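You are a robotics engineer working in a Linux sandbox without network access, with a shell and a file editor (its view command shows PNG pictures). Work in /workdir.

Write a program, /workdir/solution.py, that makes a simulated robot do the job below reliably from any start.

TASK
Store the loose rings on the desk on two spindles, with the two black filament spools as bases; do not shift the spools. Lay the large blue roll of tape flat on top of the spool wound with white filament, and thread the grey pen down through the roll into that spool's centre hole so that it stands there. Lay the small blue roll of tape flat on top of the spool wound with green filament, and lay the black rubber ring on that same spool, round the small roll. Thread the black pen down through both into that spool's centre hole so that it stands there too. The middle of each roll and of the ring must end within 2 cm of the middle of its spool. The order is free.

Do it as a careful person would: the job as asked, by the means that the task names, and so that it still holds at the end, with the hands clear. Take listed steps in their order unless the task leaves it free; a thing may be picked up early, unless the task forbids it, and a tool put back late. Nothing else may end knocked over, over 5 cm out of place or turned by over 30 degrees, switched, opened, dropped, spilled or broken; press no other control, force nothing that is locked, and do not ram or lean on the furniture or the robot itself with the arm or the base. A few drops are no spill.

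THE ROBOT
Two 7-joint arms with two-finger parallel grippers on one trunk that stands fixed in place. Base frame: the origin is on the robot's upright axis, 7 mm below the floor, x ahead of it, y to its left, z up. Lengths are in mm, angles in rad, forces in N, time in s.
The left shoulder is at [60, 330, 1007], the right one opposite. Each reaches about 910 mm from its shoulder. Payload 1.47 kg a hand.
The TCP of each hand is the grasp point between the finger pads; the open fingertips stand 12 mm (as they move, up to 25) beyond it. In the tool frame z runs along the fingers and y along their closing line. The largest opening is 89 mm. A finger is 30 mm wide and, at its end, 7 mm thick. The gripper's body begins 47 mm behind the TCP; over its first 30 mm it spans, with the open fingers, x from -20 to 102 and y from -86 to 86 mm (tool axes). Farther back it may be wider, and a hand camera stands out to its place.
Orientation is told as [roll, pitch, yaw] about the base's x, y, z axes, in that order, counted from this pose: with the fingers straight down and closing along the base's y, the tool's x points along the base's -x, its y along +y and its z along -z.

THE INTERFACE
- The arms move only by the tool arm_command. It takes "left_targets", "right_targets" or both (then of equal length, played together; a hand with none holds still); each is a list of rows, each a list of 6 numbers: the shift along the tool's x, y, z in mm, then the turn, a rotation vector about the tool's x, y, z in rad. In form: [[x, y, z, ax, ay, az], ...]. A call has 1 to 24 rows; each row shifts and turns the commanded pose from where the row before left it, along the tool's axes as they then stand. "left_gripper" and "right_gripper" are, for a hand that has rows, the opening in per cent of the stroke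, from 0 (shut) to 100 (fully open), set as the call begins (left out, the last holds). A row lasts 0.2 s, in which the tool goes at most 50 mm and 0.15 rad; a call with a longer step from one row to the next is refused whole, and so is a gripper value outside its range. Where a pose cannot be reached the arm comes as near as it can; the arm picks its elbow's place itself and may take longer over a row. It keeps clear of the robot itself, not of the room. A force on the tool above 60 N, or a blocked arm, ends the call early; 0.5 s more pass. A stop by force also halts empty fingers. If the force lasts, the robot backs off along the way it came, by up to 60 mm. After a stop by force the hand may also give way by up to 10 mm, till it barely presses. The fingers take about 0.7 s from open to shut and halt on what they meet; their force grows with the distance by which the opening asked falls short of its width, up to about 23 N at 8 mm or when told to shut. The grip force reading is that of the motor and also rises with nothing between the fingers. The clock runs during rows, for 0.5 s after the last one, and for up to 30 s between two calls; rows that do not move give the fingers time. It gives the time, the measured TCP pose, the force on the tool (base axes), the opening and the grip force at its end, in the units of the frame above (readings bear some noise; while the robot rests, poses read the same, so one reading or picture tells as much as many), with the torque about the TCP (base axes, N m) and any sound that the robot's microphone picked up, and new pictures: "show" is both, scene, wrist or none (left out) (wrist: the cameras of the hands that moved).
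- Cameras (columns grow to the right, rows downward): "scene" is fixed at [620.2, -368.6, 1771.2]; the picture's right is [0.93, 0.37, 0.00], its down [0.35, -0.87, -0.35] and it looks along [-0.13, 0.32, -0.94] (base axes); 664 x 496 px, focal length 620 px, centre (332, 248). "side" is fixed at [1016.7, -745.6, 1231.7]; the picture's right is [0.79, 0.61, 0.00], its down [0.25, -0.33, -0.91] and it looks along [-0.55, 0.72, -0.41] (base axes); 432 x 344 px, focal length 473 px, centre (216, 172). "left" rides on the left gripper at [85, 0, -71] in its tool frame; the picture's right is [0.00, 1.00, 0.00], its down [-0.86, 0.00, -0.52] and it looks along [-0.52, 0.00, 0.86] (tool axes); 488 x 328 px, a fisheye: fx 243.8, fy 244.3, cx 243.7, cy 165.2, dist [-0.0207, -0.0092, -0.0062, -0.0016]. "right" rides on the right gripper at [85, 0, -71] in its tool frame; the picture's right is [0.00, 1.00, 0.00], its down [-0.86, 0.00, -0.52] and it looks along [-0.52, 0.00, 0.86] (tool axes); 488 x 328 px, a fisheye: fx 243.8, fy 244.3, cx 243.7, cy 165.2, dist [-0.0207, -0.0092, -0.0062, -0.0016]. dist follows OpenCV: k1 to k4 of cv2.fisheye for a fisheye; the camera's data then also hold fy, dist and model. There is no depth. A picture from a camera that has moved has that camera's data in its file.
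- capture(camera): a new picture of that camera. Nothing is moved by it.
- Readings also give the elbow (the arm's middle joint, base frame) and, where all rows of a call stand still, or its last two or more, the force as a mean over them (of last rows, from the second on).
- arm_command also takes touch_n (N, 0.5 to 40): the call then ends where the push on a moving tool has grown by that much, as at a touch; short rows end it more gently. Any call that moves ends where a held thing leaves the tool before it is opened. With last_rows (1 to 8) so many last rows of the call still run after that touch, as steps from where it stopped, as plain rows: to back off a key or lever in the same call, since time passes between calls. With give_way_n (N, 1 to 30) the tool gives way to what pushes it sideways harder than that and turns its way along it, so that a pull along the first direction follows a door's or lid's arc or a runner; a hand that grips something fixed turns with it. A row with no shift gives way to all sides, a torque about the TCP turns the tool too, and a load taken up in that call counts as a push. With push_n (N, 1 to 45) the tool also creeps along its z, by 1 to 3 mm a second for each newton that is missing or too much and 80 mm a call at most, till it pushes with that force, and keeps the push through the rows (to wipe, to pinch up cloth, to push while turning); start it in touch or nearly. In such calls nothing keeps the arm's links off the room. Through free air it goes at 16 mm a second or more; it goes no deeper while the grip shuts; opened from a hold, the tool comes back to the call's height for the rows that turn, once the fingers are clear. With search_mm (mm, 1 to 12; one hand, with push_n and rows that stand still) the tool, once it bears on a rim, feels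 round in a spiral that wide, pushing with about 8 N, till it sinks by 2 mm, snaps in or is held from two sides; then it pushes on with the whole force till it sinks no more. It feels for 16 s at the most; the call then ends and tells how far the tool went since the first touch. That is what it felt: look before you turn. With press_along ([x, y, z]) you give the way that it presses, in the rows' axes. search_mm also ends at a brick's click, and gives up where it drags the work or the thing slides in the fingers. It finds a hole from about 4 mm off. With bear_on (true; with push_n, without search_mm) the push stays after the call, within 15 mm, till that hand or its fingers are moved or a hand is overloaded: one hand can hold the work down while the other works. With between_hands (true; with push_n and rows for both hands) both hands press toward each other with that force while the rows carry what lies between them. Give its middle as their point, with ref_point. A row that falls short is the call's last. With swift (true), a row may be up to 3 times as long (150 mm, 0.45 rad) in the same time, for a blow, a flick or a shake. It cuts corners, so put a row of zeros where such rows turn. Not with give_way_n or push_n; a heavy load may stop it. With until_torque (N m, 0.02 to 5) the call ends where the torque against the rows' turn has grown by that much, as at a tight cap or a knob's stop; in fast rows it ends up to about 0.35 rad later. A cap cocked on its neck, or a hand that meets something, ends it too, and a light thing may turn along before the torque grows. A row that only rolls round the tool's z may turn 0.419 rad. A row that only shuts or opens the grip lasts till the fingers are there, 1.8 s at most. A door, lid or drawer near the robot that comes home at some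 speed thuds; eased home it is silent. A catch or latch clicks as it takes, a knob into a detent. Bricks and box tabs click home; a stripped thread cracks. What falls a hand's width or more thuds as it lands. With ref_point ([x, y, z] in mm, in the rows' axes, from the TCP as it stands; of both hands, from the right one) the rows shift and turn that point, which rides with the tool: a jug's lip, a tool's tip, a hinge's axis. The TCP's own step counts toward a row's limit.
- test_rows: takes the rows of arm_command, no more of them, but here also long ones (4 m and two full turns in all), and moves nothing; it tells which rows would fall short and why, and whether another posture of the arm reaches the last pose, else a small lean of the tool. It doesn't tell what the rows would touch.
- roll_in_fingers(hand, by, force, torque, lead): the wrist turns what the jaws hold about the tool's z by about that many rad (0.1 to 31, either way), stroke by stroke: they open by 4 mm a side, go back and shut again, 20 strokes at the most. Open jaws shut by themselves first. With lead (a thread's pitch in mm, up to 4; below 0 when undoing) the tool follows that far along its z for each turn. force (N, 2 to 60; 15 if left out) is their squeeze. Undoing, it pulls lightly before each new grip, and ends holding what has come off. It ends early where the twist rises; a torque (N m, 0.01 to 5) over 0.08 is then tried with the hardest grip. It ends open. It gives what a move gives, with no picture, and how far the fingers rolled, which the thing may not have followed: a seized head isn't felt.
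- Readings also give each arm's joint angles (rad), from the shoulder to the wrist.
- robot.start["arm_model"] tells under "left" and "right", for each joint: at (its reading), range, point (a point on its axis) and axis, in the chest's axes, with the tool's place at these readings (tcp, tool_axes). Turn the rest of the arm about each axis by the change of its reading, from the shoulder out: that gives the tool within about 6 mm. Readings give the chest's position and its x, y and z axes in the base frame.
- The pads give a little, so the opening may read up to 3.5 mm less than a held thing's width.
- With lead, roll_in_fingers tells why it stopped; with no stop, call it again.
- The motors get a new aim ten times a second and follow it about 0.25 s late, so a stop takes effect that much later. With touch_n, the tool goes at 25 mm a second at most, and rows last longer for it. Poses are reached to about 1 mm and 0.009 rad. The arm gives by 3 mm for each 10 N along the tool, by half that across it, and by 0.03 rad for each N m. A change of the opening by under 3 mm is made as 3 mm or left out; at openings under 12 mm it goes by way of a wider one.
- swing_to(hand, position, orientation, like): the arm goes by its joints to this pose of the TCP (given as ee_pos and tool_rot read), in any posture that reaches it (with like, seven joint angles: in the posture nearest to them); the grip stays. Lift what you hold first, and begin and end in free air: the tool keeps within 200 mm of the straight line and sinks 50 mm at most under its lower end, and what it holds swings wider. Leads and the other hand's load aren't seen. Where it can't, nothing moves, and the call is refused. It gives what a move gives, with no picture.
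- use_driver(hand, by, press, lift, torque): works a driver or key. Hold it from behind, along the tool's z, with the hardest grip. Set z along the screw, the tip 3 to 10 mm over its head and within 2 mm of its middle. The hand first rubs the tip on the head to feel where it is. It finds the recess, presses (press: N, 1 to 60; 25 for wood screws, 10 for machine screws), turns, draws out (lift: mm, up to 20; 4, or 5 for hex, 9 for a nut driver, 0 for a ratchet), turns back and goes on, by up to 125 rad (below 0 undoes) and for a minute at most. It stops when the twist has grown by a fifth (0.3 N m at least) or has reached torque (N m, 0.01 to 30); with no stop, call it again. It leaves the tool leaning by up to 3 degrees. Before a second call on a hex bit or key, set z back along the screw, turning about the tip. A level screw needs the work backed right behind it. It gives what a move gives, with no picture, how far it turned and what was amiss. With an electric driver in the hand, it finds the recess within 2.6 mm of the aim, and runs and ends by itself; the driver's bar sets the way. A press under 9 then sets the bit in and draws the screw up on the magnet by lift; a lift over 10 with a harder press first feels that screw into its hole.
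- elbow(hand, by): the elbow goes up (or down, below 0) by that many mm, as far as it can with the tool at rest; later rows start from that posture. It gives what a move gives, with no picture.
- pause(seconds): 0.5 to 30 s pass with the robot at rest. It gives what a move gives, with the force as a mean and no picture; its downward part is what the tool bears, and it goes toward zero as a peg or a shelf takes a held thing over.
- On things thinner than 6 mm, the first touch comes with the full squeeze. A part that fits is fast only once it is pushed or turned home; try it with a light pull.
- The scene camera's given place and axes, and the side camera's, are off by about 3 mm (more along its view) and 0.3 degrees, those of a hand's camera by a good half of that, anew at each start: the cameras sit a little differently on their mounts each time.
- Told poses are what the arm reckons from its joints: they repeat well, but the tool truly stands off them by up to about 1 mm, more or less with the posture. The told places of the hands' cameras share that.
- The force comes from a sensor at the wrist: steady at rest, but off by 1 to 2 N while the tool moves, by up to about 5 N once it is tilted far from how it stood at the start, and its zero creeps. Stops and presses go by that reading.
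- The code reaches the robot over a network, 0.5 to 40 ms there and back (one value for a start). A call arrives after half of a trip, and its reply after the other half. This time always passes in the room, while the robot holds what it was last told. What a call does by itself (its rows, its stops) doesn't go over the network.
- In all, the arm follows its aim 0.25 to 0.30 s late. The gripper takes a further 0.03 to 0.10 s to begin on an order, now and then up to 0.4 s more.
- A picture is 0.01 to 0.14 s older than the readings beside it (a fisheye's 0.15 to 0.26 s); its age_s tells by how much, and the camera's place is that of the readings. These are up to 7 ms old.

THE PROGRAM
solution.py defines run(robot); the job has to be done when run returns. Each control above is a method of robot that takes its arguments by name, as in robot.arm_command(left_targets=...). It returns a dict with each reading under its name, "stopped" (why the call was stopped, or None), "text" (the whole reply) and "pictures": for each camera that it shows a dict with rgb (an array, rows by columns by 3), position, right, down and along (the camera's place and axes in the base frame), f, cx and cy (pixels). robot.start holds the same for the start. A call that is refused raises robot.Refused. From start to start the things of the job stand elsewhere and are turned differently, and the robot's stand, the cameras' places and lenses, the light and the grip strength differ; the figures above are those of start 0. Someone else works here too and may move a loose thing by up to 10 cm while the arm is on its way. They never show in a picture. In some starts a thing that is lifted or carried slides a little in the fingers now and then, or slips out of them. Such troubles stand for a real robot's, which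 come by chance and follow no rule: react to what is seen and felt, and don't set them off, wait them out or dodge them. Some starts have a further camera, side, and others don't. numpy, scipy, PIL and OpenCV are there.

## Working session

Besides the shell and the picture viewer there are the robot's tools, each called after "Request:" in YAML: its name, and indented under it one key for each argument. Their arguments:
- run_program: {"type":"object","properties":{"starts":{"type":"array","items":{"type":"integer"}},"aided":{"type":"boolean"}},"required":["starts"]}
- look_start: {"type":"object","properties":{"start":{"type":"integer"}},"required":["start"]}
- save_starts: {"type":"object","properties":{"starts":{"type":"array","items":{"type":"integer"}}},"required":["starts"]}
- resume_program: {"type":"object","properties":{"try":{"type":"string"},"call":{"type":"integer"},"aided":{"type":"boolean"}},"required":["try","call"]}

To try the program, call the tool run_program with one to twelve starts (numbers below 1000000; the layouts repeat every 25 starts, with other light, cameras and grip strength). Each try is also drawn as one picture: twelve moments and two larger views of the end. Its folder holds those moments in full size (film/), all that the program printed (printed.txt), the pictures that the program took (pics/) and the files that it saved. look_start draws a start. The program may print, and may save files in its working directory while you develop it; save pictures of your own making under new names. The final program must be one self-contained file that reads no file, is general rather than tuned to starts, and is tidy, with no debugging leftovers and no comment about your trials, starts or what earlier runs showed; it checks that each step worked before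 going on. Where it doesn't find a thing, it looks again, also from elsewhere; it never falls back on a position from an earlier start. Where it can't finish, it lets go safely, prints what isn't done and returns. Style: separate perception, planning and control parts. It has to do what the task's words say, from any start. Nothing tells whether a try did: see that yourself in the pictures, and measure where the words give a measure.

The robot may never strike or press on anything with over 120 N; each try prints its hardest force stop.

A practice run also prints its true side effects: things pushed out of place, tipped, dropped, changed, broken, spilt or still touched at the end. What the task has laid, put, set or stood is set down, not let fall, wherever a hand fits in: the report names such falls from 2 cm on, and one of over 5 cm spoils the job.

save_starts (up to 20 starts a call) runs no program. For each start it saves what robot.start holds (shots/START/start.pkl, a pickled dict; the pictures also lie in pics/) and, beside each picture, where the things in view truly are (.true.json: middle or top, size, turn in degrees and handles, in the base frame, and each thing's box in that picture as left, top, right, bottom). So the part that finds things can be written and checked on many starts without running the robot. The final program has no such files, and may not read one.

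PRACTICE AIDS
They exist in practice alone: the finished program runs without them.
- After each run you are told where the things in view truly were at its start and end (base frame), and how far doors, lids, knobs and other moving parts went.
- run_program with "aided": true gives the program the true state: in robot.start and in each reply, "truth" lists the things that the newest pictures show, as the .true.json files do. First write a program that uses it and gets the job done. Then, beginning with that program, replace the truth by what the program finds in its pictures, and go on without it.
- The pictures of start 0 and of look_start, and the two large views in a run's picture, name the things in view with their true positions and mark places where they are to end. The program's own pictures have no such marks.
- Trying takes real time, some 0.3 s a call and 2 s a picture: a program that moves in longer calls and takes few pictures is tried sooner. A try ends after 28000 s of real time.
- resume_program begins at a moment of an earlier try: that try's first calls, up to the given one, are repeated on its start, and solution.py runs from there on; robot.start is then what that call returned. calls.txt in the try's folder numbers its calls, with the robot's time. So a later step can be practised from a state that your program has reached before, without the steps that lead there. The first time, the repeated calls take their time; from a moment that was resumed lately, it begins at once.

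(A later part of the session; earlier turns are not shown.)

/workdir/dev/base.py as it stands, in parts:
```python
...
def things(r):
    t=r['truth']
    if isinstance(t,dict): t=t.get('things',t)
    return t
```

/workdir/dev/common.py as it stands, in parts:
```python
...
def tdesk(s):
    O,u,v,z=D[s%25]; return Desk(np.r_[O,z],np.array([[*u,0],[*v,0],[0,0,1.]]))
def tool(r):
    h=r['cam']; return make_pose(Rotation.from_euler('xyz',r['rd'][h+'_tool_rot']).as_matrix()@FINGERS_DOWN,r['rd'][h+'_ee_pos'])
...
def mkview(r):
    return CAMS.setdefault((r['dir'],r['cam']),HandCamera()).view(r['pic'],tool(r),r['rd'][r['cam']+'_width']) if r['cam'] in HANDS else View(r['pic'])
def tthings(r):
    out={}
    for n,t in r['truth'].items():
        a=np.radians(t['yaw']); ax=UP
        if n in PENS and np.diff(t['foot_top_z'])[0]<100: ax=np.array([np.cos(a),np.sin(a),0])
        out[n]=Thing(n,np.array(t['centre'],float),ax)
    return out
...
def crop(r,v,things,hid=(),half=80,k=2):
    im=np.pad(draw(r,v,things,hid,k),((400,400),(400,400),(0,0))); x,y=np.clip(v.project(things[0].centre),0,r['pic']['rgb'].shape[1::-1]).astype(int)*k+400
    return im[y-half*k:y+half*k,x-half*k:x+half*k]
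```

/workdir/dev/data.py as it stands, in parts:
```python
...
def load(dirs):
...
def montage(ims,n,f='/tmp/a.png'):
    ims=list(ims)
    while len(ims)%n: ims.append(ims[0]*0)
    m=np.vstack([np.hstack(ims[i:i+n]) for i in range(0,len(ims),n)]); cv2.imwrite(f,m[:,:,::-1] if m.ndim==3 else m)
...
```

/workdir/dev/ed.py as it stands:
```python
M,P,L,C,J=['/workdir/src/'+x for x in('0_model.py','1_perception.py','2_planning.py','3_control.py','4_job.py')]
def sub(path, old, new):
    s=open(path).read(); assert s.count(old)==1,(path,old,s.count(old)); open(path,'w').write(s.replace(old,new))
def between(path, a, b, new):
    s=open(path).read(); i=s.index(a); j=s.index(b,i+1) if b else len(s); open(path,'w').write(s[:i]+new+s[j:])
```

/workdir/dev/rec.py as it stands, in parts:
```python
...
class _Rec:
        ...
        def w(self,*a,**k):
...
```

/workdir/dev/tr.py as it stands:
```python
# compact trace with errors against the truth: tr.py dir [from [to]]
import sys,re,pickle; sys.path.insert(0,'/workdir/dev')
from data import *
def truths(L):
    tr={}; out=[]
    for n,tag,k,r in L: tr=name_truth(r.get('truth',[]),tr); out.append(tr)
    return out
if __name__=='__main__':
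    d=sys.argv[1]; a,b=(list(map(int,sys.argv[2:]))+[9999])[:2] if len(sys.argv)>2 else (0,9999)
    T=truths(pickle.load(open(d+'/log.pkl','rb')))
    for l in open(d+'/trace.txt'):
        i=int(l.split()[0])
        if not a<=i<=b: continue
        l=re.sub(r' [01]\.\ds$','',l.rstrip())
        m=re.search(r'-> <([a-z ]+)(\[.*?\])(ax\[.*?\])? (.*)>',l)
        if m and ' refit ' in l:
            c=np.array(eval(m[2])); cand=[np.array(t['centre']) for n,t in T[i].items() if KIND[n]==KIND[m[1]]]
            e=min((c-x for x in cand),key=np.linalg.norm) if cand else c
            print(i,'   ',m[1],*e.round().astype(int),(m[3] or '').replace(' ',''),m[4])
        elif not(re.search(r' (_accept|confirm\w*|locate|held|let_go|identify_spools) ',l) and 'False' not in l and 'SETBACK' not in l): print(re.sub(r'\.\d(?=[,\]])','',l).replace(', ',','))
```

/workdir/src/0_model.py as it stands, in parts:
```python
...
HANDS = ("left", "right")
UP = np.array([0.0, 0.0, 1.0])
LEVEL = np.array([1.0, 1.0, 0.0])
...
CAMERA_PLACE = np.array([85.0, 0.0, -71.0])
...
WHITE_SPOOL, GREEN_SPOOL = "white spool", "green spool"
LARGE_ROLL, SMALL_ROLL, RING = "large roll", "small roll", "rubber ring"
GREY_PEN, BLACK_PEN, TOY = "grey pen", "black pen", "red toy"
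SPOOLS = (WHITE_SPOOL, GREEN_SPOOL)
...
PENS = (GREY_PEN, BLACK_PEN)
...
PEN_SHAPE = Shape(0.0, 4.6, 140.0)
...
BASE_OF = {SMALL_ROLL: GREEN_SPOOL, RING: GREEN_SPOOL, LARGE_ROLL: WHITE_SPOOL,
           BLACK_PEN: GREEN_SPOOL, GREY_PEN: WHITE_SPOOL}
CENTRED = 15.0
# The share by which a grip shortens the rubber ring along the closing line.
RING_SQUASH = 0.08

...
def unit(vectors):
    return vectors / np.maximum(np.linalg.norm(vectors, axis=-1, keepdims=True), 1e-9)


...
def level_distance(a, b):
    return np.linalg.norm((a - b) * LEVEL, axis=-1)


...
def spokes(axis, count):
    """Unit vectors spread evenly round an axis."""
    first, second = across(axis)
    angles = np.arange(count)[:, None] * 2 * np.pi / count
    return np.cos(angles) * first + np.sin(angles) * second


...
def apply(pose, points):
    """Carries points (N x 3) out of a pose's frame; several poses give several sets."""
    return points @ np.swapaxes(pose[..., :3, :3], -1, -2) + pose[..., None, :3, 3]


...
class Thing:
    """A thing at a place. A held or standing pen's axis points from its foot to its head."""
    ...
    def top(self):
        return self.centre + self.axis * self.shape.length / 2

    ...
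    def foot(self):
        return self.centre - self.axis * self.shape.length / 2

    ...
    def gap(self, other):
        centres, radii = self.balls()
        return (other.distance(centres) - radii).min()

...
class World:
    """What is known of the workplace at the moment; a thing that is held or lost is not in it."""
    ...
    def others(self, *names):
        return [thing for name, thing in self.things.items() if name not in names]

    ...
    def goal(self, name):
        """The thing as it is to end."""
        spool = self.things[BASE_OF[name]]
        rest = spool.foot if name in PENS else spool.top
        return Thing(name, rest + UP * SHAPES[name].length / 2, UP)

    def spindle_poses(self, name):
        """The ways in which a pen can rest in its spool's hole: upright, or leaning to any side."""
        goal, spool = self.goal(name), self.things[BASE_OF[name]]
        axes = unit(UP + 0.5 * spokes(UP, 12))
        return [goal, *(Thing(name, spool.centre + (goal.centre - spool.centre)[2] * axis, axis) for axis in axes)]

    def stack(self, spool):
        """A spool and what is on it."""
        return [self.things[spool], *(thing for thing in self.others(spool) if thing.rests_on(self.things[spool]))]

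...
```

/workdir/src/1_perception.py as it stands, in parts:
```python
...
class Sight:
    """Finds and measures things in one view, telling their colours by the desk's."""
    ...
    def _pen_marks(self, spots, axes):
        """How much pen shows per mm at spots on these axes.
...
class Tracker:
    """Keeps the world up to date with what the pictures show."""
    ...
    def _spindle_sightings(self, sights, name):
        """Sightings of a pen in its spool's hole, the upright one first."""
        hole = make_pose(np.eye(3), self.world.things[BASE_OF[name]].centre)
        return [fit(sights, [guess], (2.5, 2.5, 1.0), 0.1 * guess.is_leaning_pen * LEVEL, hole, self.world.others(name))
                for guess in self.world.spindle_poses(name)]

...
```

```bash
cd /workdir && cat dev/t_pin2.py dev/v.py dev/res.py
```

```text
# all sightings of the multi-view searches, true and phantom
import sys; sys.path.insert(0,'/workdir/dev')
from t_pin import *
out=[]
for n,g in cases(sys.argv[2:]):
    r=g[-1]; T=tthings(r); d=tdesk(r['s']); d.corner[2]=T[WHITE_SPOOL].foot[2]
    S=[Sight(mkview(x),d) for x in g]; w=World(d,{m:t for m,t in T.items() if m!=n}); K=Tracker(w); got=[]
    K._take_best=lambda ss,*a:got.extend(ss)
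    aim=np.mean([apply(tool(x),(CAMERA_PLACE+310*np.array([-np.sin(.35),0,np.cos(.35)]))[None])[0] for x in g],0)
    K.pinpoint(S,n,aim); got.sort(key=lambda s:-s.quality); seen=[]; o=[]
    for x in got:
        if any(np.linalg.norm(x.thing.centre-c)<6 for c in seen): continue
        seen.append(x.thing.centre); e=np.linalg.norm(x.thing.centre-T[n].centre)
        o.append('%s%.2f/e%.0f/v%.1f/d%.0f/t%.0f'%('*'*int(e>12),x.quality,e,x.in_view,level_distance(aim,x.thing.centre),np.degrees(x.thing.tilt)))
        if e>12 and x.quality>.69: ims+=[crop(a,y.view,[x.thing],w.others(n),60,2) for a,y in zip(g,S)]
    print(r['s'],r['i'],n,'D%.0f'%level_distance(aim,T[n].centre),*o[:4],flush=True)
if ims: montage(ims[:36],6,sys.argv[1])
import sys; sys.path.insert(0,'/workdir/dev')
from data import *
R=load([sys.argv[1]]); ids=list(map(int,sys.argv[2:]))
montage([cv2.resize(gamma(r['pic']['rgb']),(488,328)) for r in R if r['i'] in ids],3 if len(ids)>4 else 2)
# outcome and weakest sightings of runs
import sys,re,pickle,glob; sys.path.insert(0,'/workdir/dev')
from tr import *
def state(T,n,b,z):
    t=T[n]; tilt=min(t['tilt'],180-t['tilt'])
    if 'pen' in n: return '(LYING)' if np.diff(t['foot_top_z'])[0]<100 else '(HIGH)' if t['foot_top_z'][0]>T[b]['foot_top_z'][0]+6 else ''
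    return '(BAD)' if abs(t['centre'][2]-T[b]['centre'][2]-z)>3.5 or tilt>4 else ''
for d in sorted(sys.argv[1:],key=lambda d:(d[:8],int(d.split('start')[-1]))):
    L=pickle.load(open(d+'/log.pkl','rb')); T=truths(L); o=[]
    if T[-1]:
        c=lambda n,i=-1:np.array(T[i][n]['centre']); i0=min(i for i,t in enumerate(T) if 'green spool' in t)
        o=['%.0f'%np.linalg.norm((c(n)-c(b))[:2])+state(T[-1],n,b,z) for n,b,z in(('small roll','green spool',29.5),('rubber ring','green spool',30),('large roll','white spool',32.5),('black pen','green spool',48),('grey pen','white spool',48))]+['sp']+['%.0f'%np.linalg.norm(c(n)-c(n,i0)) for n in('white spool','green spool')]
    t=open(d+'/trace.txt').read()
    print(d[5:],len(L),*o,'| repick',len(re.findall(r'pick_up.*False',t)),'relower',len(re.findall(r'lower.*False',t)),'around',sum('look_for' in x[1] and x[0]=='capture' for x in L),'unconf',[m for m in re.findall(r'(\d+) +confirm \[(\w+).*False',t)],'|',open(d+'/printed.txt').read().replace('Setback: the ','').replace('\n',' ')[:400])
```

```bash
cd /workdir && cat > dev/t_lean.py <<'E'
# lean measure on recorded inspections
import sys; sys.path.insert(0,'/workdir/dev')
from common import *
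ims=[]
for d in sys.argv[1:]:
    R=[r for r in load([d]) if r['cam'] in HANDS]
    for r in R[:12]: mkview(r)
    I=[r for r in R if 'inspect' in r['tag']]
    groups=[]
    for r in I:
        T=tthings(r)
        aim=apply(tool(r),(CAMERA_PLACE+310*np.array([-np.sin(.35),0,np.cos(.35)]))[None])[0]
        sp=min(SPOOLS,key=lambda n:level_distance(aim,T[n].centre))
        if groups and groups[-1][0]==sp and len(groups[-1][1])<3 and r['i']-groups[-1][1][-1]['i']<12: groups[-1][1].append(r)
        else: groups.append((sp,[r]))
    for sp,g in groups:
        if len(g)<3: continue
        r=g[-1]; T=tthings(r); dk=tdesk(r['s']); dk.corner[2]=T[WHITE_SPOOL].foot[2]
        n=GREY_PEN if sp==WHITE_SPOOL else BLACK_PEN
        t=r['truth'][n]
        S=[Sight(mkview(x),dk) for x in g]; w=World(dk,{m:t for m,t in T.items() if m not in PENS}); K=Tracker(w)
        ss=K._spindle_sightings(S,n)
        print(r['s'],r['i'],n,'true off',(T[n].centre-T[sp].centre).round(1),'tilt',t['tilt'],'yaw',t['yaw'],t['foot_top_z'], 'roll off',(T[SMALL_ROLL].centre-T[GREEN_SPOOL].centre).round(1))
        print('   upright %.2f'%ss[0].quality)
        o=sorted(ss[1:],key=lambda s:-s.quality)
        for x in o[:3]: print('   q%.2f v%.1f'%(x.quality,x.in_view),(x.thing.centre-T[sp].centre).round(1),'tilt %.0f'%np.degrees(x.thing.tilt))
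        b=max(ss,key=lambda s:s.quality)
        ims+=[crop(a,y.view,[b.thing],w.others(n),70,2) for a,y in zip(g,S)]
montage(ims[:24],6)
E
export OMP_NUM_THREADS=1; python3 dev/t_lean.py runs/030_start105 runs/030_start112 runs/030_start100
```

```text
105 178 grey pen true off [ 21. -16.  40.] tilt 53 yaw -35.0 [743.0, 860.0] roll off [-1.  2. 29.]
   upright 0.34
   q0.87 v2.3 [ 20.6 -16.2  39.9] tilt 37
   q0.87 v2.3 [ 20.5 -16.2  39.8] tilt 37
   q0.87 v2.3 [ 20.8 -16.2  40.2] tilt 37
105 188 black pen true off [-7. 16. 45.] tilt 115 yaw -67.0 [741.0, 871.0] roll off [-1.  2. 29.]
   upright 0.18
   q0.58 v2.3 [-7.2 15.5 44.9] tilt 26
   q0.57 v2.3 [-7.  15.3 44.9] tilt 26
   q0.57 v2.2 [-6.5 16.  44.9] tilt 25
105 218 grey pen true off [ 20. -17.  40.] tilt 53 yaw -42.0 [743.0, 859.0] roll off [-1.  2. 29.]
   upright 0.49
   q0.89 v2.4 [ 19.3 -16.8  38.3] tilt 38
   q0.87 v2.5 [ 20.9 -17.4  39.2] tilt 37
   q0.87 v2.5 [ 21.  -17.5  39.4] tilt 37
105 228 black pen true off [-7. 16. 45.] tilt 115 yaw -67.0 [741.0, 871.0] roll off [-1.  2. 29.]
   upright 0.07
   q0.57 v2.1 [-6.5 17.1 45.2] tilt 25
   q0.56 v2.1 [-6.5 17.2 45.4] tilt 25
   q0.54 v2.1 [-7.4 17.3 46.1] tilt 24
105 270 grey pen true off [-6.  5. 50.] tilt 91 yaw 145.0 [741.0, 881.0] roll off [-1.  2. 29.]
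   upright 0.83
   q0.83 v2.3 [-5.7  5.2 49.5] tilt 1
   q0.77 v2.4 [-4.6  4.4 49.1] tilt 3
   q0.71 v2.4 [-5.2  4.4 51.8] tilt 3
105 280 black pen true off [-7. 16. 45.] tilt 115 yaw -67.0 [741.0, 871.0] roll off [-1.  2. 29.]
   upright 0.07
   q0.58 v2.0 [-7.  17.3 45.3] tilt 25
   q0.58 v2.0 [-5.9 17.  44.7] tilt 25
   q0.58 v2.0 [-7.2 17.4 45.5] tilt 25
112 270 grey pen true off [  3. -26.  41.] tilt 53 yaw -79.0 [739.0, 856.0] roll off [ 0. -1. 30.]
   upright 0.29
   q0.87 v2.5 [  3.4 -25.5  40.7] tilt 36
   q0.87 v2.5 [  3.4 -25.5  40.7] tilt 36
   q0.86 v2.5 [  3.4 -25.4  40.9] tilt 36
112 280 black pen true off [  5. -16.  46.] tilt 66 yaw 109.0 [737.0, 869.0] roll off [ 0. -1. 30.]
   upright 0.14
   q0.52 v2.1 [  4.4 -16.5  45.6] tilt 23
   q0.51 v2.2 [  4.6 -16.6  45.7] tilt 23
   q0.50 v2.1 [  4.3 -16.7  45.6] tilt 23
112 323 grey pen true off [ 1. -1. 50.] tilt 90 yaw 20.0 [737.0, 877.0] roll off [ 0. -1. 30.]
   upright 0.61
   q0.64 v2.5 [ 0.8 -0.7 50.5] tilt 1
   q0.63 v2.6 [ 0.9 -0.6 50.7] tilt 1
   q0.60 v2.5 [ 1.1 -0.8 50. ] tilt 2
112 332 black pen true off [  5. -16.  46.] tilt 66 yaw 109.0 [737.0, 869.0] roll off [ 0. -1. 30.]
   upright 0.12
   q0.51 v2.2 [  4.4 -16.1  45.4] tilt 23
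   q0.50 v2.2 [  4.7 -16.3  45.1] tilt 24
   q0.49 v2.2 [  5.  -16.3  45.8] tilt 22
100 172 grey pen true off [27.  1. 39.] tilt 53 yaw -179.0 [749.0, 864.0] roll off [ 0.  0. 29.]
   upright 0.25
   q0.88 v2.5 [27.8  1.4 40.1] tilt 39
   q0.88 v2.5 [27.8  1.4 40.1] tilt 39
   q0.87 v2.5 [27.8  1.4 40.2] tilt 39
100 181 black pen true off [  4. -15.  46.] tilt 67 yaw -73.0 [747.0, 879.0] roll off [ 0.  0. 29.]
   upright 0.38
   q0.74 v2.1 [-14.1  20.   42.9] tilt 31
   q0.71 v1.8 [-22.1   5.3  45.9] tilt 25
   q0.67 v2.3 [  4.4 -15.2  48. ] tilt 16
100 197 grey pen true off [27.  1. 39.] tilt 53 yaw -179.0 [749.0, 864.0] roll off [ 0.  0. 29.]
   upright 0.27
   q0.88 v2.5 [26.   1.7 38.7] tilt 39
   q0.85 v2.4 [26.7  2.3 39.2] tilt 38
   q0.72 v2.5 [20.4  5.1 46.7] tilt 22
100 206 black pen true off [  4. -15.  46.] tilt 67 yaw -73.0 [747.0, 879.0] roll off [ 0.  0. 29.]
   upright 0.25
   q0.71 v2.1 [-15.3  18.8  43.2] tilt 31
   q0.69 v2.1 [-16.1  18.4  43. ] tilt 31
   q0.68 v2.5 [-13.9   4.   44.1] tilt 32
100 222 grey pen true off [27.  1. 39.] tilt 53 yaw -179.0 [749.0, 864.0] roll off [ 0.  0. 29.]
   upright 0.26
   q0.89 v2.4 [26.   2.1 38.9] tilt 39
   q0.88 v2.5 [27.9  1.6 40. ] tilt 38
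   q0.71 v2.5 [20.3  5.2 46.9] tilt 22
100 231 black pen true off [  4. -15.  46.] tilt 67 yaw -73.0 [747.0, 879.0] roll off [ 0.  0. 29.]
   upright 0.32
   q0.78 v2.5 [-16.1   0.3  45.2] tilt 31
   q0.75 v2.1 [-13.5  20.4  43.2] tilt 32
   q0.68 v1.9 [-21.1   5.2  45. ] tilt 26
100 247 grey pen true off [27.  1. 39.] tilt 53 yaw -179.0 [749.0, 864.0] roll off [ 0.  0. 29.]
   upright 0.29
   q0.88 v2.5 [27.7  1.4 39.5] tilt 39
   q0.87 v2.5 [27.6  1.4 39.6] tilt 39
   q0.71 v2.5 [19.9  5.3 47.1] tilt 22
100 256 black pen true off [  4. -15.  46.] tilt 67 yaw -73.0 [747.0, 879.0] roll off [ 0.  0. 29.]
   upright 0.32
   q0.68 v2.4 [  5.1 -15.7  48.2] tilt 16
   q0.68 v2.4 [  5.2 -15.8  48.1] tilt 16
   q0.67 v2.4 [  5.1 -15.7  48.2] tilt 16
100 272 grey pen true off [27.  1. 39.] tilt 53 yaw -179.0 [749.0, 864.0] roll off [ 0.  0. 29.]
   upright 0.28
   q0.88 v2.5 [27.9  1.6 39.9] tilt 39
   q0.88 v2.4 [26.2  1.9 38.8] tilt 39
   q0.72 v2.5 [20.7  5.  46.7] tilt 22
100 281 black pen true off [  4. -15.  46.] tilt 67 yaw -73.0 [747.0, 879.0] roll off [ 0.  0. 29.]
   upright 0.26
   q0.71 v1.8 [-22.1   5.2  46.3] tilt 25
   q0.69 v2.2 [-17.1  18.5  44.4] tilt 31
   q0.67 v2.3 [  4.9 -15.7  47.1] tilt 19
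100 323 grey pen true off [-1. -2. 50.] tilt 90 yaw 73.0 [747.0, 887.0] roll off [ 0.  0. 29.]
   upright 0.70
   q0.73 v2.5 [-1.1 -0.6 49.4] tilt 1
   q0.66 v2.5 [-1.6  0.1 50.1] tilt 3
   q0.46 v2.5 [-15.9 -25.3  44.1] tilt 27
100 332 black pen true off [  4. -15.  46.] tilt 67 yaw -73.0 [747.0, 879.0] roll off [ 0.  0. 29.]
   upright 0.35
   q0.74 v2.1 [-14.4  17.9  42.1] tilt 32
   q0.66 v2.1 [-23.3   6.6  42.6] tilt 32
   q0.66 v2.0 [  8.1 -19.1  47.8] tilt 20
```

View /tmp/a.png

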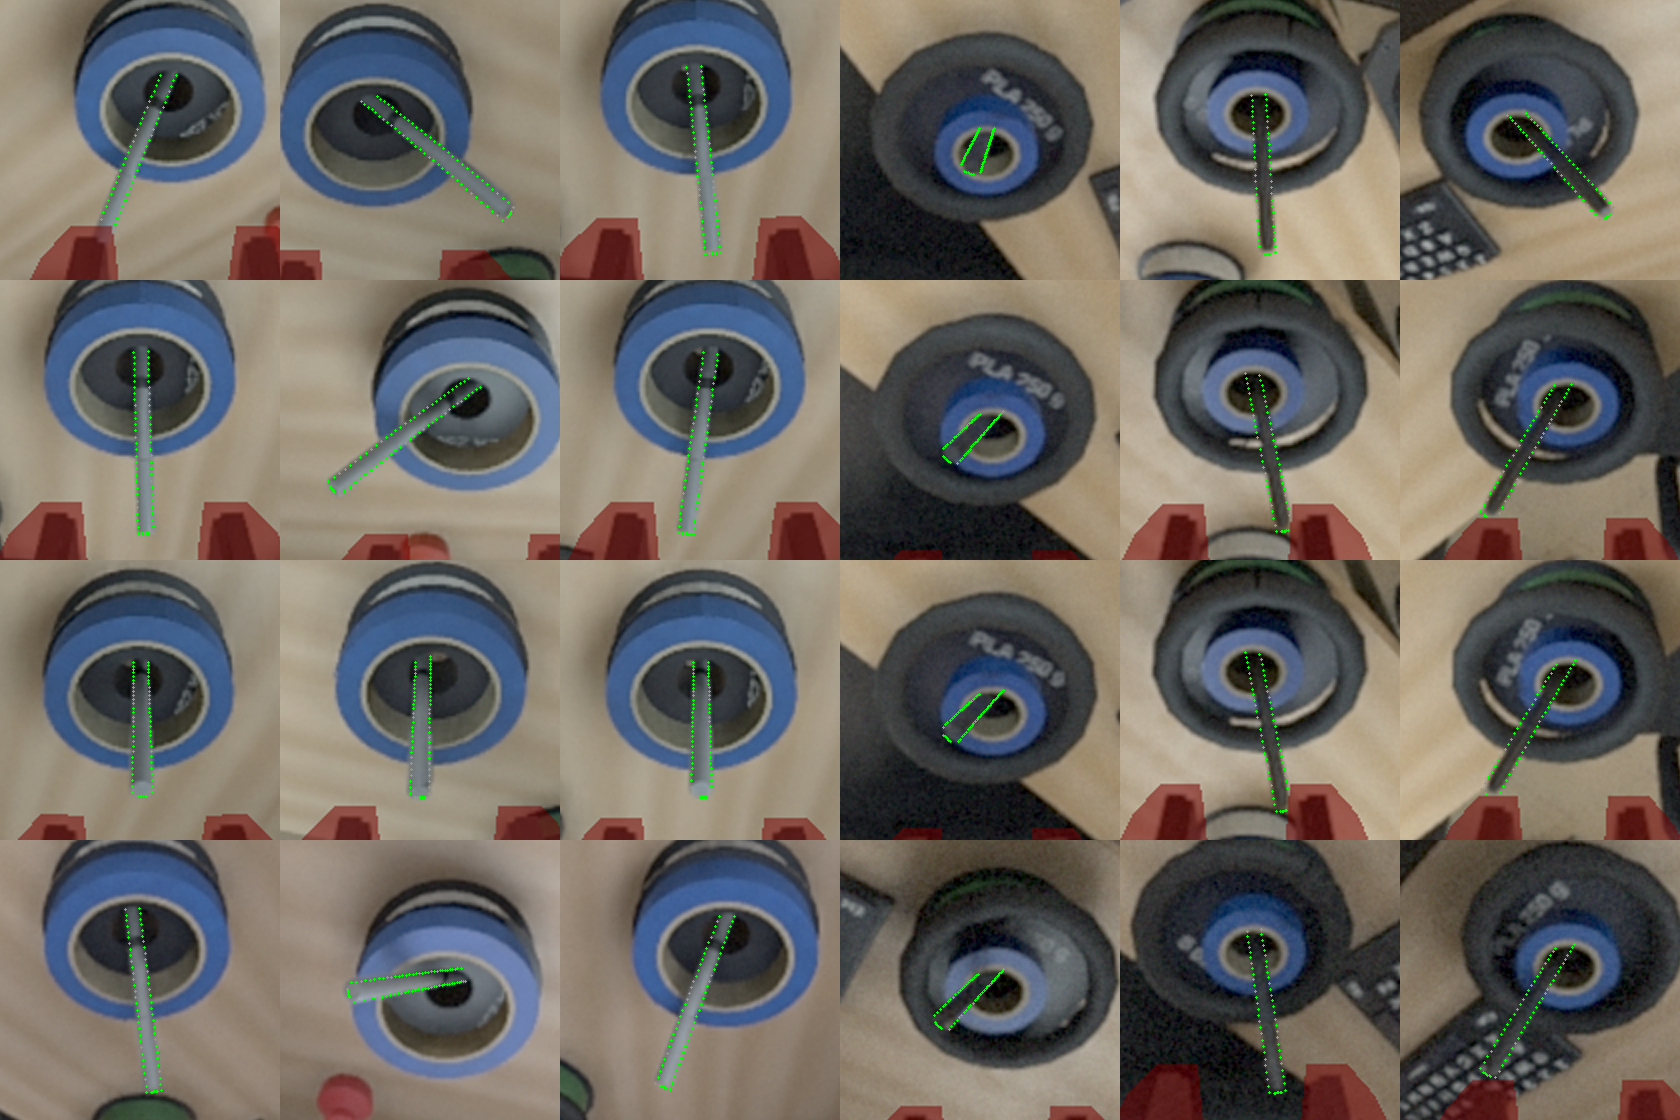

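```bash
cd /workdir && export OMP_NUM_THREADS=1 && python3 - <<'E'
exec(open('dev/ed.py').read())
between(M,'    def spindle_poses(self, name):','    def stack(self, spool):','''    def spindle_poses(self, name):
        """The ways in which a pen can rest in its spool's hole: upright, or leaning on the highest narrow rim."""
        spool = self.things[BASE_OF[name]]
        rims = [thing.top[2] for thing in self.stack(spool.name) if thing.name in (spool.name, SMALL_ROLL)]
        axes = unit(UP * (max(rims) - spool.foot[2]) + SPINDLE_PLAY * spokes(UP, 16))
        feet = spool.foot - unit(axes * LEVEL) * SPINDLE_PLAY / 2
        return [self.goal(name), *(Thing(name, foot + axis * PEN_SHAPE.length / 2, axis) for foot, axis in zip(feet, axes))]

''')
sub(M,'CENTRED = 15.0\n','CENTRED = 15.0\nSPINDLE_PLAY = 28.0\n')
sub(P,'0.1 * guess.is_leaning_pen * LEVEL','0.06 * guess.is_leaning_pen * LEVEL')
E
cat >> dev/t_lean.py <<'E'
E
python3 - <<'E'
s=open('/workdir/dev/t_lean.py').read()
s=s.replace("        print('   upright %.2f'%ss[0].quality)","        mk=lambda t:sum(3*y._pen_marks(np.linspace(t.centre-10*t.axis,t.top-5*t.axis,25),t.axis).sum() for y in S)\n        print('   upright %.2f m%.0f'%(ss[0].quality,mk(ss[0].thing)))")
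s=s.replace("        for x in o[:3]: print('   q%.2f v%.1f'%(x.quality,x.in_view),(x.thing.centre-T[sp].centre).round(1),'tilt %.0f'%np.degrees(x.thing.tilt))","""        ok=[x for x in o if np.linalg.norm(x.thing.centre-T[n].centre)<5]; bad=[x for x in o if x not in ok]
        for x in ok[:1]+bad[:2]+[max(bad,key=lambda x:mk(x.thing))]: print('   ','ok ' if x in ok else 'BAD','q%.2f c%.2f v%.1f m%.0f gap%.1f'%(x.quality,x.colour,x.in_view,mk(x.thing),min(x.thing.gap(u) for u in w.others())),(x.thing.centre-T[sp].centre).round(1),'tilt %.0f'%np.degrees(x.thing.tilt))""").replace("x not in ok","not any(x is u for u in ok)").replace("'ok ' if x in ok","'ok ' if any(x is u for u in ok)")
open('/workdir/dev/t_lean.py','w').write(s)
E
python3 dev/t_lean.py runs/030_start100 runs/030_start105 runs/030_start112 | cut -c1-90
```

```text
100 172 grey pen true off [27.  1. 39.] tilt 53 yaw -179.0 [749.0, 864.0] roll off [ 0.  0
   upright 0.25 m-126
    ok  q0.86 c1.00 v2.4 m156 gap-7.2 [26.   1.6 37.7] tilt 39
    BAD q0.52 c0.78 v2.5 m-130 gap-3.9 [17.5  9.8 38. ] tilt 32
    BAD q0.34 c0.62 v2.1 m-194 gap-8.4 [-25.9 -19.7  39.3] tilt 29
    BAD q0.16 c0.83 v2.0 m-105 gap-3.8 [-22.8  13.6  37.7] tilt 34
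100 181 black pen true off [  4. -15.  46.] tilt 67 yaw -73.0 [747.0, 879.0] roll off [ 0.
   upright 0.38 m-93
    ok  q0.69 c0.97 v2.1 m113 gap-2.8 [  1.9 -15.8  43.3] tilt 23
    BAD q0.74 c0.99 v2.1 m-3 gap-6.3 [-12.6  19.3  40.9] tilt 30
    BAD q0.67 c0.85 v1.9 m2 gap-3.3 [-18.7   4.8  42.5] tilt 26
    BAD q0.59 c0.99 v2.3 m4 gap-12.3 [-13.   -1.3  40.8] tilt 34
100 197 grey pen true off [27.  1. 39.] tilt 53 yaw -179.0 [749.0, 864.0] roll off [ 0.  0
   upright 0.27 m-129
    ok  q0.85 c1.00 v2.4 m153 gap-5.6 [25.8  1.8 37.8] tilt 37
    BAD q0.82 c1.00 v2.4 m157 gap-5.6 [23.5  1.8 35.5] tilt 39
    BAD q0.60 c0.89 v2.6 m-76 gap-3.0 [-22.   13.1  37.6] tilt 34
    BAD q0.82 c1.00 v2.4 m157 gap-5.6 [23.5  1.8 35.5] tilt 39
100 206 black pen true off [  4. -15.  46.] tilt 67 yaw -73.0 [747.0, 879.0] roll off [ 0.
   upright 0.25 m-101
    ok  q0.69 c0.98 v2.1 m134 gap-2.3 [  4.4 -13.9  43.6] tilt 23
    BAD q0.71 c0.99 v2.2 m-1 gap-6.1 [-15.5  17.3  41.6] tilt 31
    BAD q0.68 c1.00 v2.5 m9 gap-9.5 [-13.1   2.8  42.4] tilt 32
    BAD q0.68 c1.00 v2.5 m9 gap-9.5 [-13.1   2.8  42.4] tilt 32
100 222 grey pen true off [27.  1. 39.] tilt 53 yaw -179.0 [749.0, 864.0] roll off [ 0.  0
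   upright 0.26 m-133
    ok  q0.88 c1.00 v2.4 m155 gap-5.6 [25.6  1.8 37.8] tilt 37
    BAD q0.79 c1.00 v2.3 m143 gap-6.3 [23.   2.  34.9] tilt 39
    BAD q0.52 c0.79 v2.5 m-123 gap-3.9 [17.3 11.6 38.8] tilt 32
    BAD q0.79 c1.00 v2.3 m143 gap-6.3 [23.   2.  34.9] tilt 39
100 231 black pen true off [  4. -15.  46.] tilt 67 yaw -73.0 [747.0, 879.0] roll off [ 0.
   upright 0.32 m-111
    ok  q0.70 c0.99 v2.2 m135 gap0.3 [  4.3 -13.7  44.5] tilt 20
    BAD q0.71 c0.85 v1.8 m3 gap-4.6 [-19.9   6.6  42.6] tilt 25
    BAD q0.65 c0.83 v2.4 m2 gap-7.9 [-8.2 12.1 42.8] tilt 30
    BAD q0.71 c0.85 v1.8 m3 gap-4.6 [-19.9   6.6  42.6] tilt 25
100 247 grey pen true off [27.  1. 39.] tilt 53 yaw -179.0 [749.0, 864.0] roll off [ 0.  0
   upright 0.29 m-130
    ok  q0.88 c1.00 v2.4 m153 gap-5.0 [26.1  1.6 37.8] tilt 37
    BAD q0.55 c0.89 v2.6 m-73 gap-4.1 [-21.3  12.6  36.7] tilt 35
    BAD q0.51 c0.79 v2.5 m-120 gap-4.0 [17.6 11.1 38.9] tilt 32
    BAD q0.30 c0.88 v2.3 m-62 gap-5.0 [-18.4  22.1  37.9] tilt 31
100 256 black pen true off [  4. -15.  46.] tilt 67 yaw -73.0 [747.0, 879.0] roll off [ 0.
   upright 0.32 m-111
    ok  q0.70 c1.00 v2.1 m138 gap-4.2 [  5.1 -14.   42.3] tilt 26
    BAD q0.89 c1.00 v2.5 m6 gap-10.4 [-12.8   6.   41.5] tilt 34
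    BAD q0.71 c0.85 v1.8 m1 gap-4.1 [-19.8   4.7  42.8] tilt 25
    BAD q0.89 c1.00 v2.5 m6 gap-10.4 [-12.8   6.   41.5] tilt 34
100 272 grey pen true off [27.  1. 39.] tilt 53 yaw -179.0 [749.0, 864.0] roll off [ 0.  0
   upright 0.28 m-116
    ok  q0.89 c1.00 v2.4 m152 gap-6.4 [26.1  1.5 37.7] tilt 38
    BAD q0.58 c0.89 v2.5 m-64 gap-6.5 [-17.7  11.8  36.5] tilt 37
    BAD q0.54 c0.79 v2.5 m-117 gap-3.6 [16.9 10.5 37.7] tilt 32
    BAD q0.58 c0.89 v2.5 m-64 gap-6.5 [-17.7  11.8  36.5] tilt 37
100 281 black pen true off [  4. -15.  46.] tilt 67 yaw -73.0 [747.0, 879.0] roll off [ 0.
   upright 0.26 m-96
    ok  q0.69 c0.99 v2.2 m126 gap-0.1 [  4.5 -14.1  44.3] tilt 21
    BAD q0.74 c1.00 v2.1 m-1 gap-6.6 [-11.7  20.1  41.3] tilt 32
    BAD q0.71 c1.00 v2.5 m1 gap-10.0 [-12.8   5.1  41.6] tilt 33
    BAD q0.55 c0.88 v1.9 m4 gap-2.9 [-13.8  13.5  43.3] tilt 26
100 323 grey pen true off [-1. -2. 50.] tilt 90 yaw 73.0 [747.0, 887.0] roll off [ 0.  0. 
   upright 0.70 m86
    BAD q0.43 c0.75 v2.3 m-88 gap-4.7 [-15.6 -25.6  37.7] tilt 33
    BAD q0.42 c0.69 v2.0 m-160 gap-5.6 [-27.6 -13.3  37.6] tilt 32
    BAD q0.43 c0.75 v2.3 m-88 gap-4.7 [-15.6 -25.6  37.7] tilt 33
100 332 black pen true off [  4. -15.  46.] tilt 67 yaw -73.0 [747.0, 879.0] roll off [ 0.
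   upright 0.35 m-91
    ok  q0.67 c0.98 v2.0 m123 gap-1.3 [  5.2 -15.2  45.6] tilt 16
    BAD q0.70 c0.85 v1.8 m2 gap-4.0 [-19.8   4.6  42.6] tilt 26
    BAD q0.69 c0.98 v2.1 m-6 gap-5.9 [-15.2  17.3  41.8] tilt 31
    BAD q0.65 c1.00 v1.7 m136 gap-6.9 [ 11.4 -21.2  42. ] tilt 31
105 178 grey pen true off [ 21. -16.  40.] tilt 53 yaw -35.0 [743.0, 860.0] roll off [-1. 
   upright 0.34 m-69
    ok  q0.88 c1.00 v2.2 m173 gap-6.0 [ 19.4 -15.1  37.4] tilt 37
    BAD q0.43 c0.77 v2.4 m-120 gap-2.2 [15.3  3.3 41. ] tilt 25
    BAD q0.41 c0.92 v2.6 m-47 gap-2.7 [-15.   14.1  39.9] tilt 30
    BAD q0.41 c0.92 v2.6 m-47 gap-2.7 [-15.   14.1  39.9] tilt 30
105 188 black pen true off [-7. 16. 45.] tilt 115 yaw -67.0 [741.0, 871.0] roll off [-1.  
   upright 0.18 m-47
    ok  q0.57 c1.00 v2.2 m63 gap-5.3 [-7.1 13.7 43.3] tilt 27
    BAD q0.41 c0.87 v2.1 m-34 gap-4.9 [-3.5 17.3 40.8] tilt 30
    BAD q0.30 c0.84 v2.0 m-73 gap-3.7 [  4.7 -16.5  43.2] tilt 26
    BAD q0.41 c0.87 v2.1 m-34 gap-4.9 [-3.5 17.3 40.8] tilt 30
105 218 grey pen true off [ 20. -17.  40.] tilt 53 yaw -42.0 [743.0, 859.0] roll off [-1. 
   upright 0.49 m-37
    ok  q0.86 c1.00 v2.4 m175 gap-4.6 [ 21.3 -18.1  37.2] tilt 36
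    BAD q0.41 c0.77 v2.4 m-133 gap-3.9 [-16.9 -14.7  39. ] tilt 32
    BAD q0.41 c0.72 v2.4 m-178 gap-0.9 [  1.3 -21.   40.3] tilt 28
    BAD q0.29 c0.94 v2.5 m-38 gap-3.7 [-23.5  12.5  37.5] tilt 34
105 228 black pen true off [-7. 16. 45.] tilt 115 yaw -67.0 [741.0, 871.0] roll off [-1.  
   upright 0.07 m-67
    ok  q0.57 c1.00 v2.1 m82 gap-2.0 [-6.2 15.7 43.4] tilt 25
    BAD q0.32 c0.73 v2.0 m-112 gap-4.8 [ 8.  21.7 41.1] tilt 31
    BAD q0.32 c0.65 v1.8 m-91 gap-5.1 [15.6 14.4 40.7] tilt 28
    BAD q0.30 c0.85 v2.0 m-59 gap-6.6 [  8.3 -19.5  41.6] tilt 30
105 270 grey pen true off [-6.  5. 50.] tilt 91 yaw 145.0 [741.0, 881.0] roll off [-1.  2.
   upright 0.83 m113
    BAD q0.33 c0.82 v2.3 m-76 gap-5.7 [-7.1 27.7 35.9] tilt 34
    BAD q0.33 c0.83 v2.3 m-91 gap-4.9 [-28.2  10.9  37.1] tilt 35
    BAD q0.29 c0.91 v2.5 m-57 gap-3.1 [-19.9  17.2  36.7] tilt 35
105 280 black pen true off [-7. 16. 45.] tilt 115 yaw -67.0 [741.0, 871.0] roll off [-1.  
   upright 0.07 m-71
    ok  q0.60 c0.99 v2.1 m77 gap-2.3 [-6.9 15.4 43.2] tilt 25
    BAD q0.33 c0.66 v1.8 m-90 gap-5.1 [15.3 14.6 40.7] tilt 28
    BAD q0.32 c0.73 v2.0 m-99 gap-4.6 [18.6 10.4 41.2] tilt 29
    BAD q0.27 c0.84 v2.0 m-61 gap-6.5 [  7.3 -20.   41.4] tilt 30
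112 270 grey pen true off [  3. -26.  41.] tilt 53 yaw -79.0 [739.0, 856.0] roll off [ 0. 
   upright 0.29 m-88
    ok  q0.85 c1.00 v2.5 m143 gap-5.1 [  3.6 -25.1  39.4] tilt 36
    BAD q0.70 c0.98 v2.4 m103 gap-3.6 [  2.4 -20.1  39.3] tilt 31
    BAD q0.31 c0.80 v1.8 m-108 gap-3.0 [-4.5 24.1 37.6] tilt 31
    BAD q0.70 c0.98 v2.4 m103 gap-3.6 [  2.4 -20.1  39.3] tilt 31
112 280 black pen true off [  5. -16.  46.] tilt 66 yaw 109.0 [737.0, 869.0] roll off [ 0.
   upright 0.14 m-59
    ok  q0.53 c0.98 v2.1 m55 gap-1.0 [  4.  -15.8  44.4] tilt 23
    BAD q0.32 c0.88 v2.0 m-41 gap-6.2 [-20.8  -7.9  40.5] tilt 31
    BAD q0.30 c0.73 v1.9 m-69 gap-6.1 [-17.2 -16.4  40.6] tilt 32
    BAD q0.27 c0.85 v2.0 m-39 gap-4.7 [-19.2  -8.   42.2] tilt 25
112 323 grey pen true off [ 1. -1. 50.] tilt 90 yaw 20.0 [737.0, 877.0] roll off [ 0. -1. 
   upright 0.61 m90
    BAD q0.48 c0.85 v2.2 m-60 gap-5.4 [-21.8 -22.   37.4] tilt 33
    BAD q0.43 c0.82 v2.2 m-77 gap-6.2 [ -7.1 -30.2  36.4] tilt 32
    BAD q0.48 c0.85 v2.2 m-60 gap-5.4 [-21.8 -22.   37.4] tilt 33
112 332 black pen true off [  5. -16.  46.] tilt 66 yaw 109.0 [737.0, 869.0] roll off [ 0.
   upright 0.12 m-85
    ok  q0.50 c0.99 v2.1 m59 gap-2.5 [  4.2 -16.2  44.2] tilt 25
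    BAD q0.37 c0.81 v2.1 m-41 gap-5.4 [-21.    6.5  41.8] tilt 30
    BAD q0.36 c0.77 v1.9 m-44 gap-5.0 [-19.4   8.3  41.9] tilt 27
    BAD q0.28 c0.89 v2.1 m-29 gap-5.4 [-14.8  -5.5  43.4] tilt 27
```

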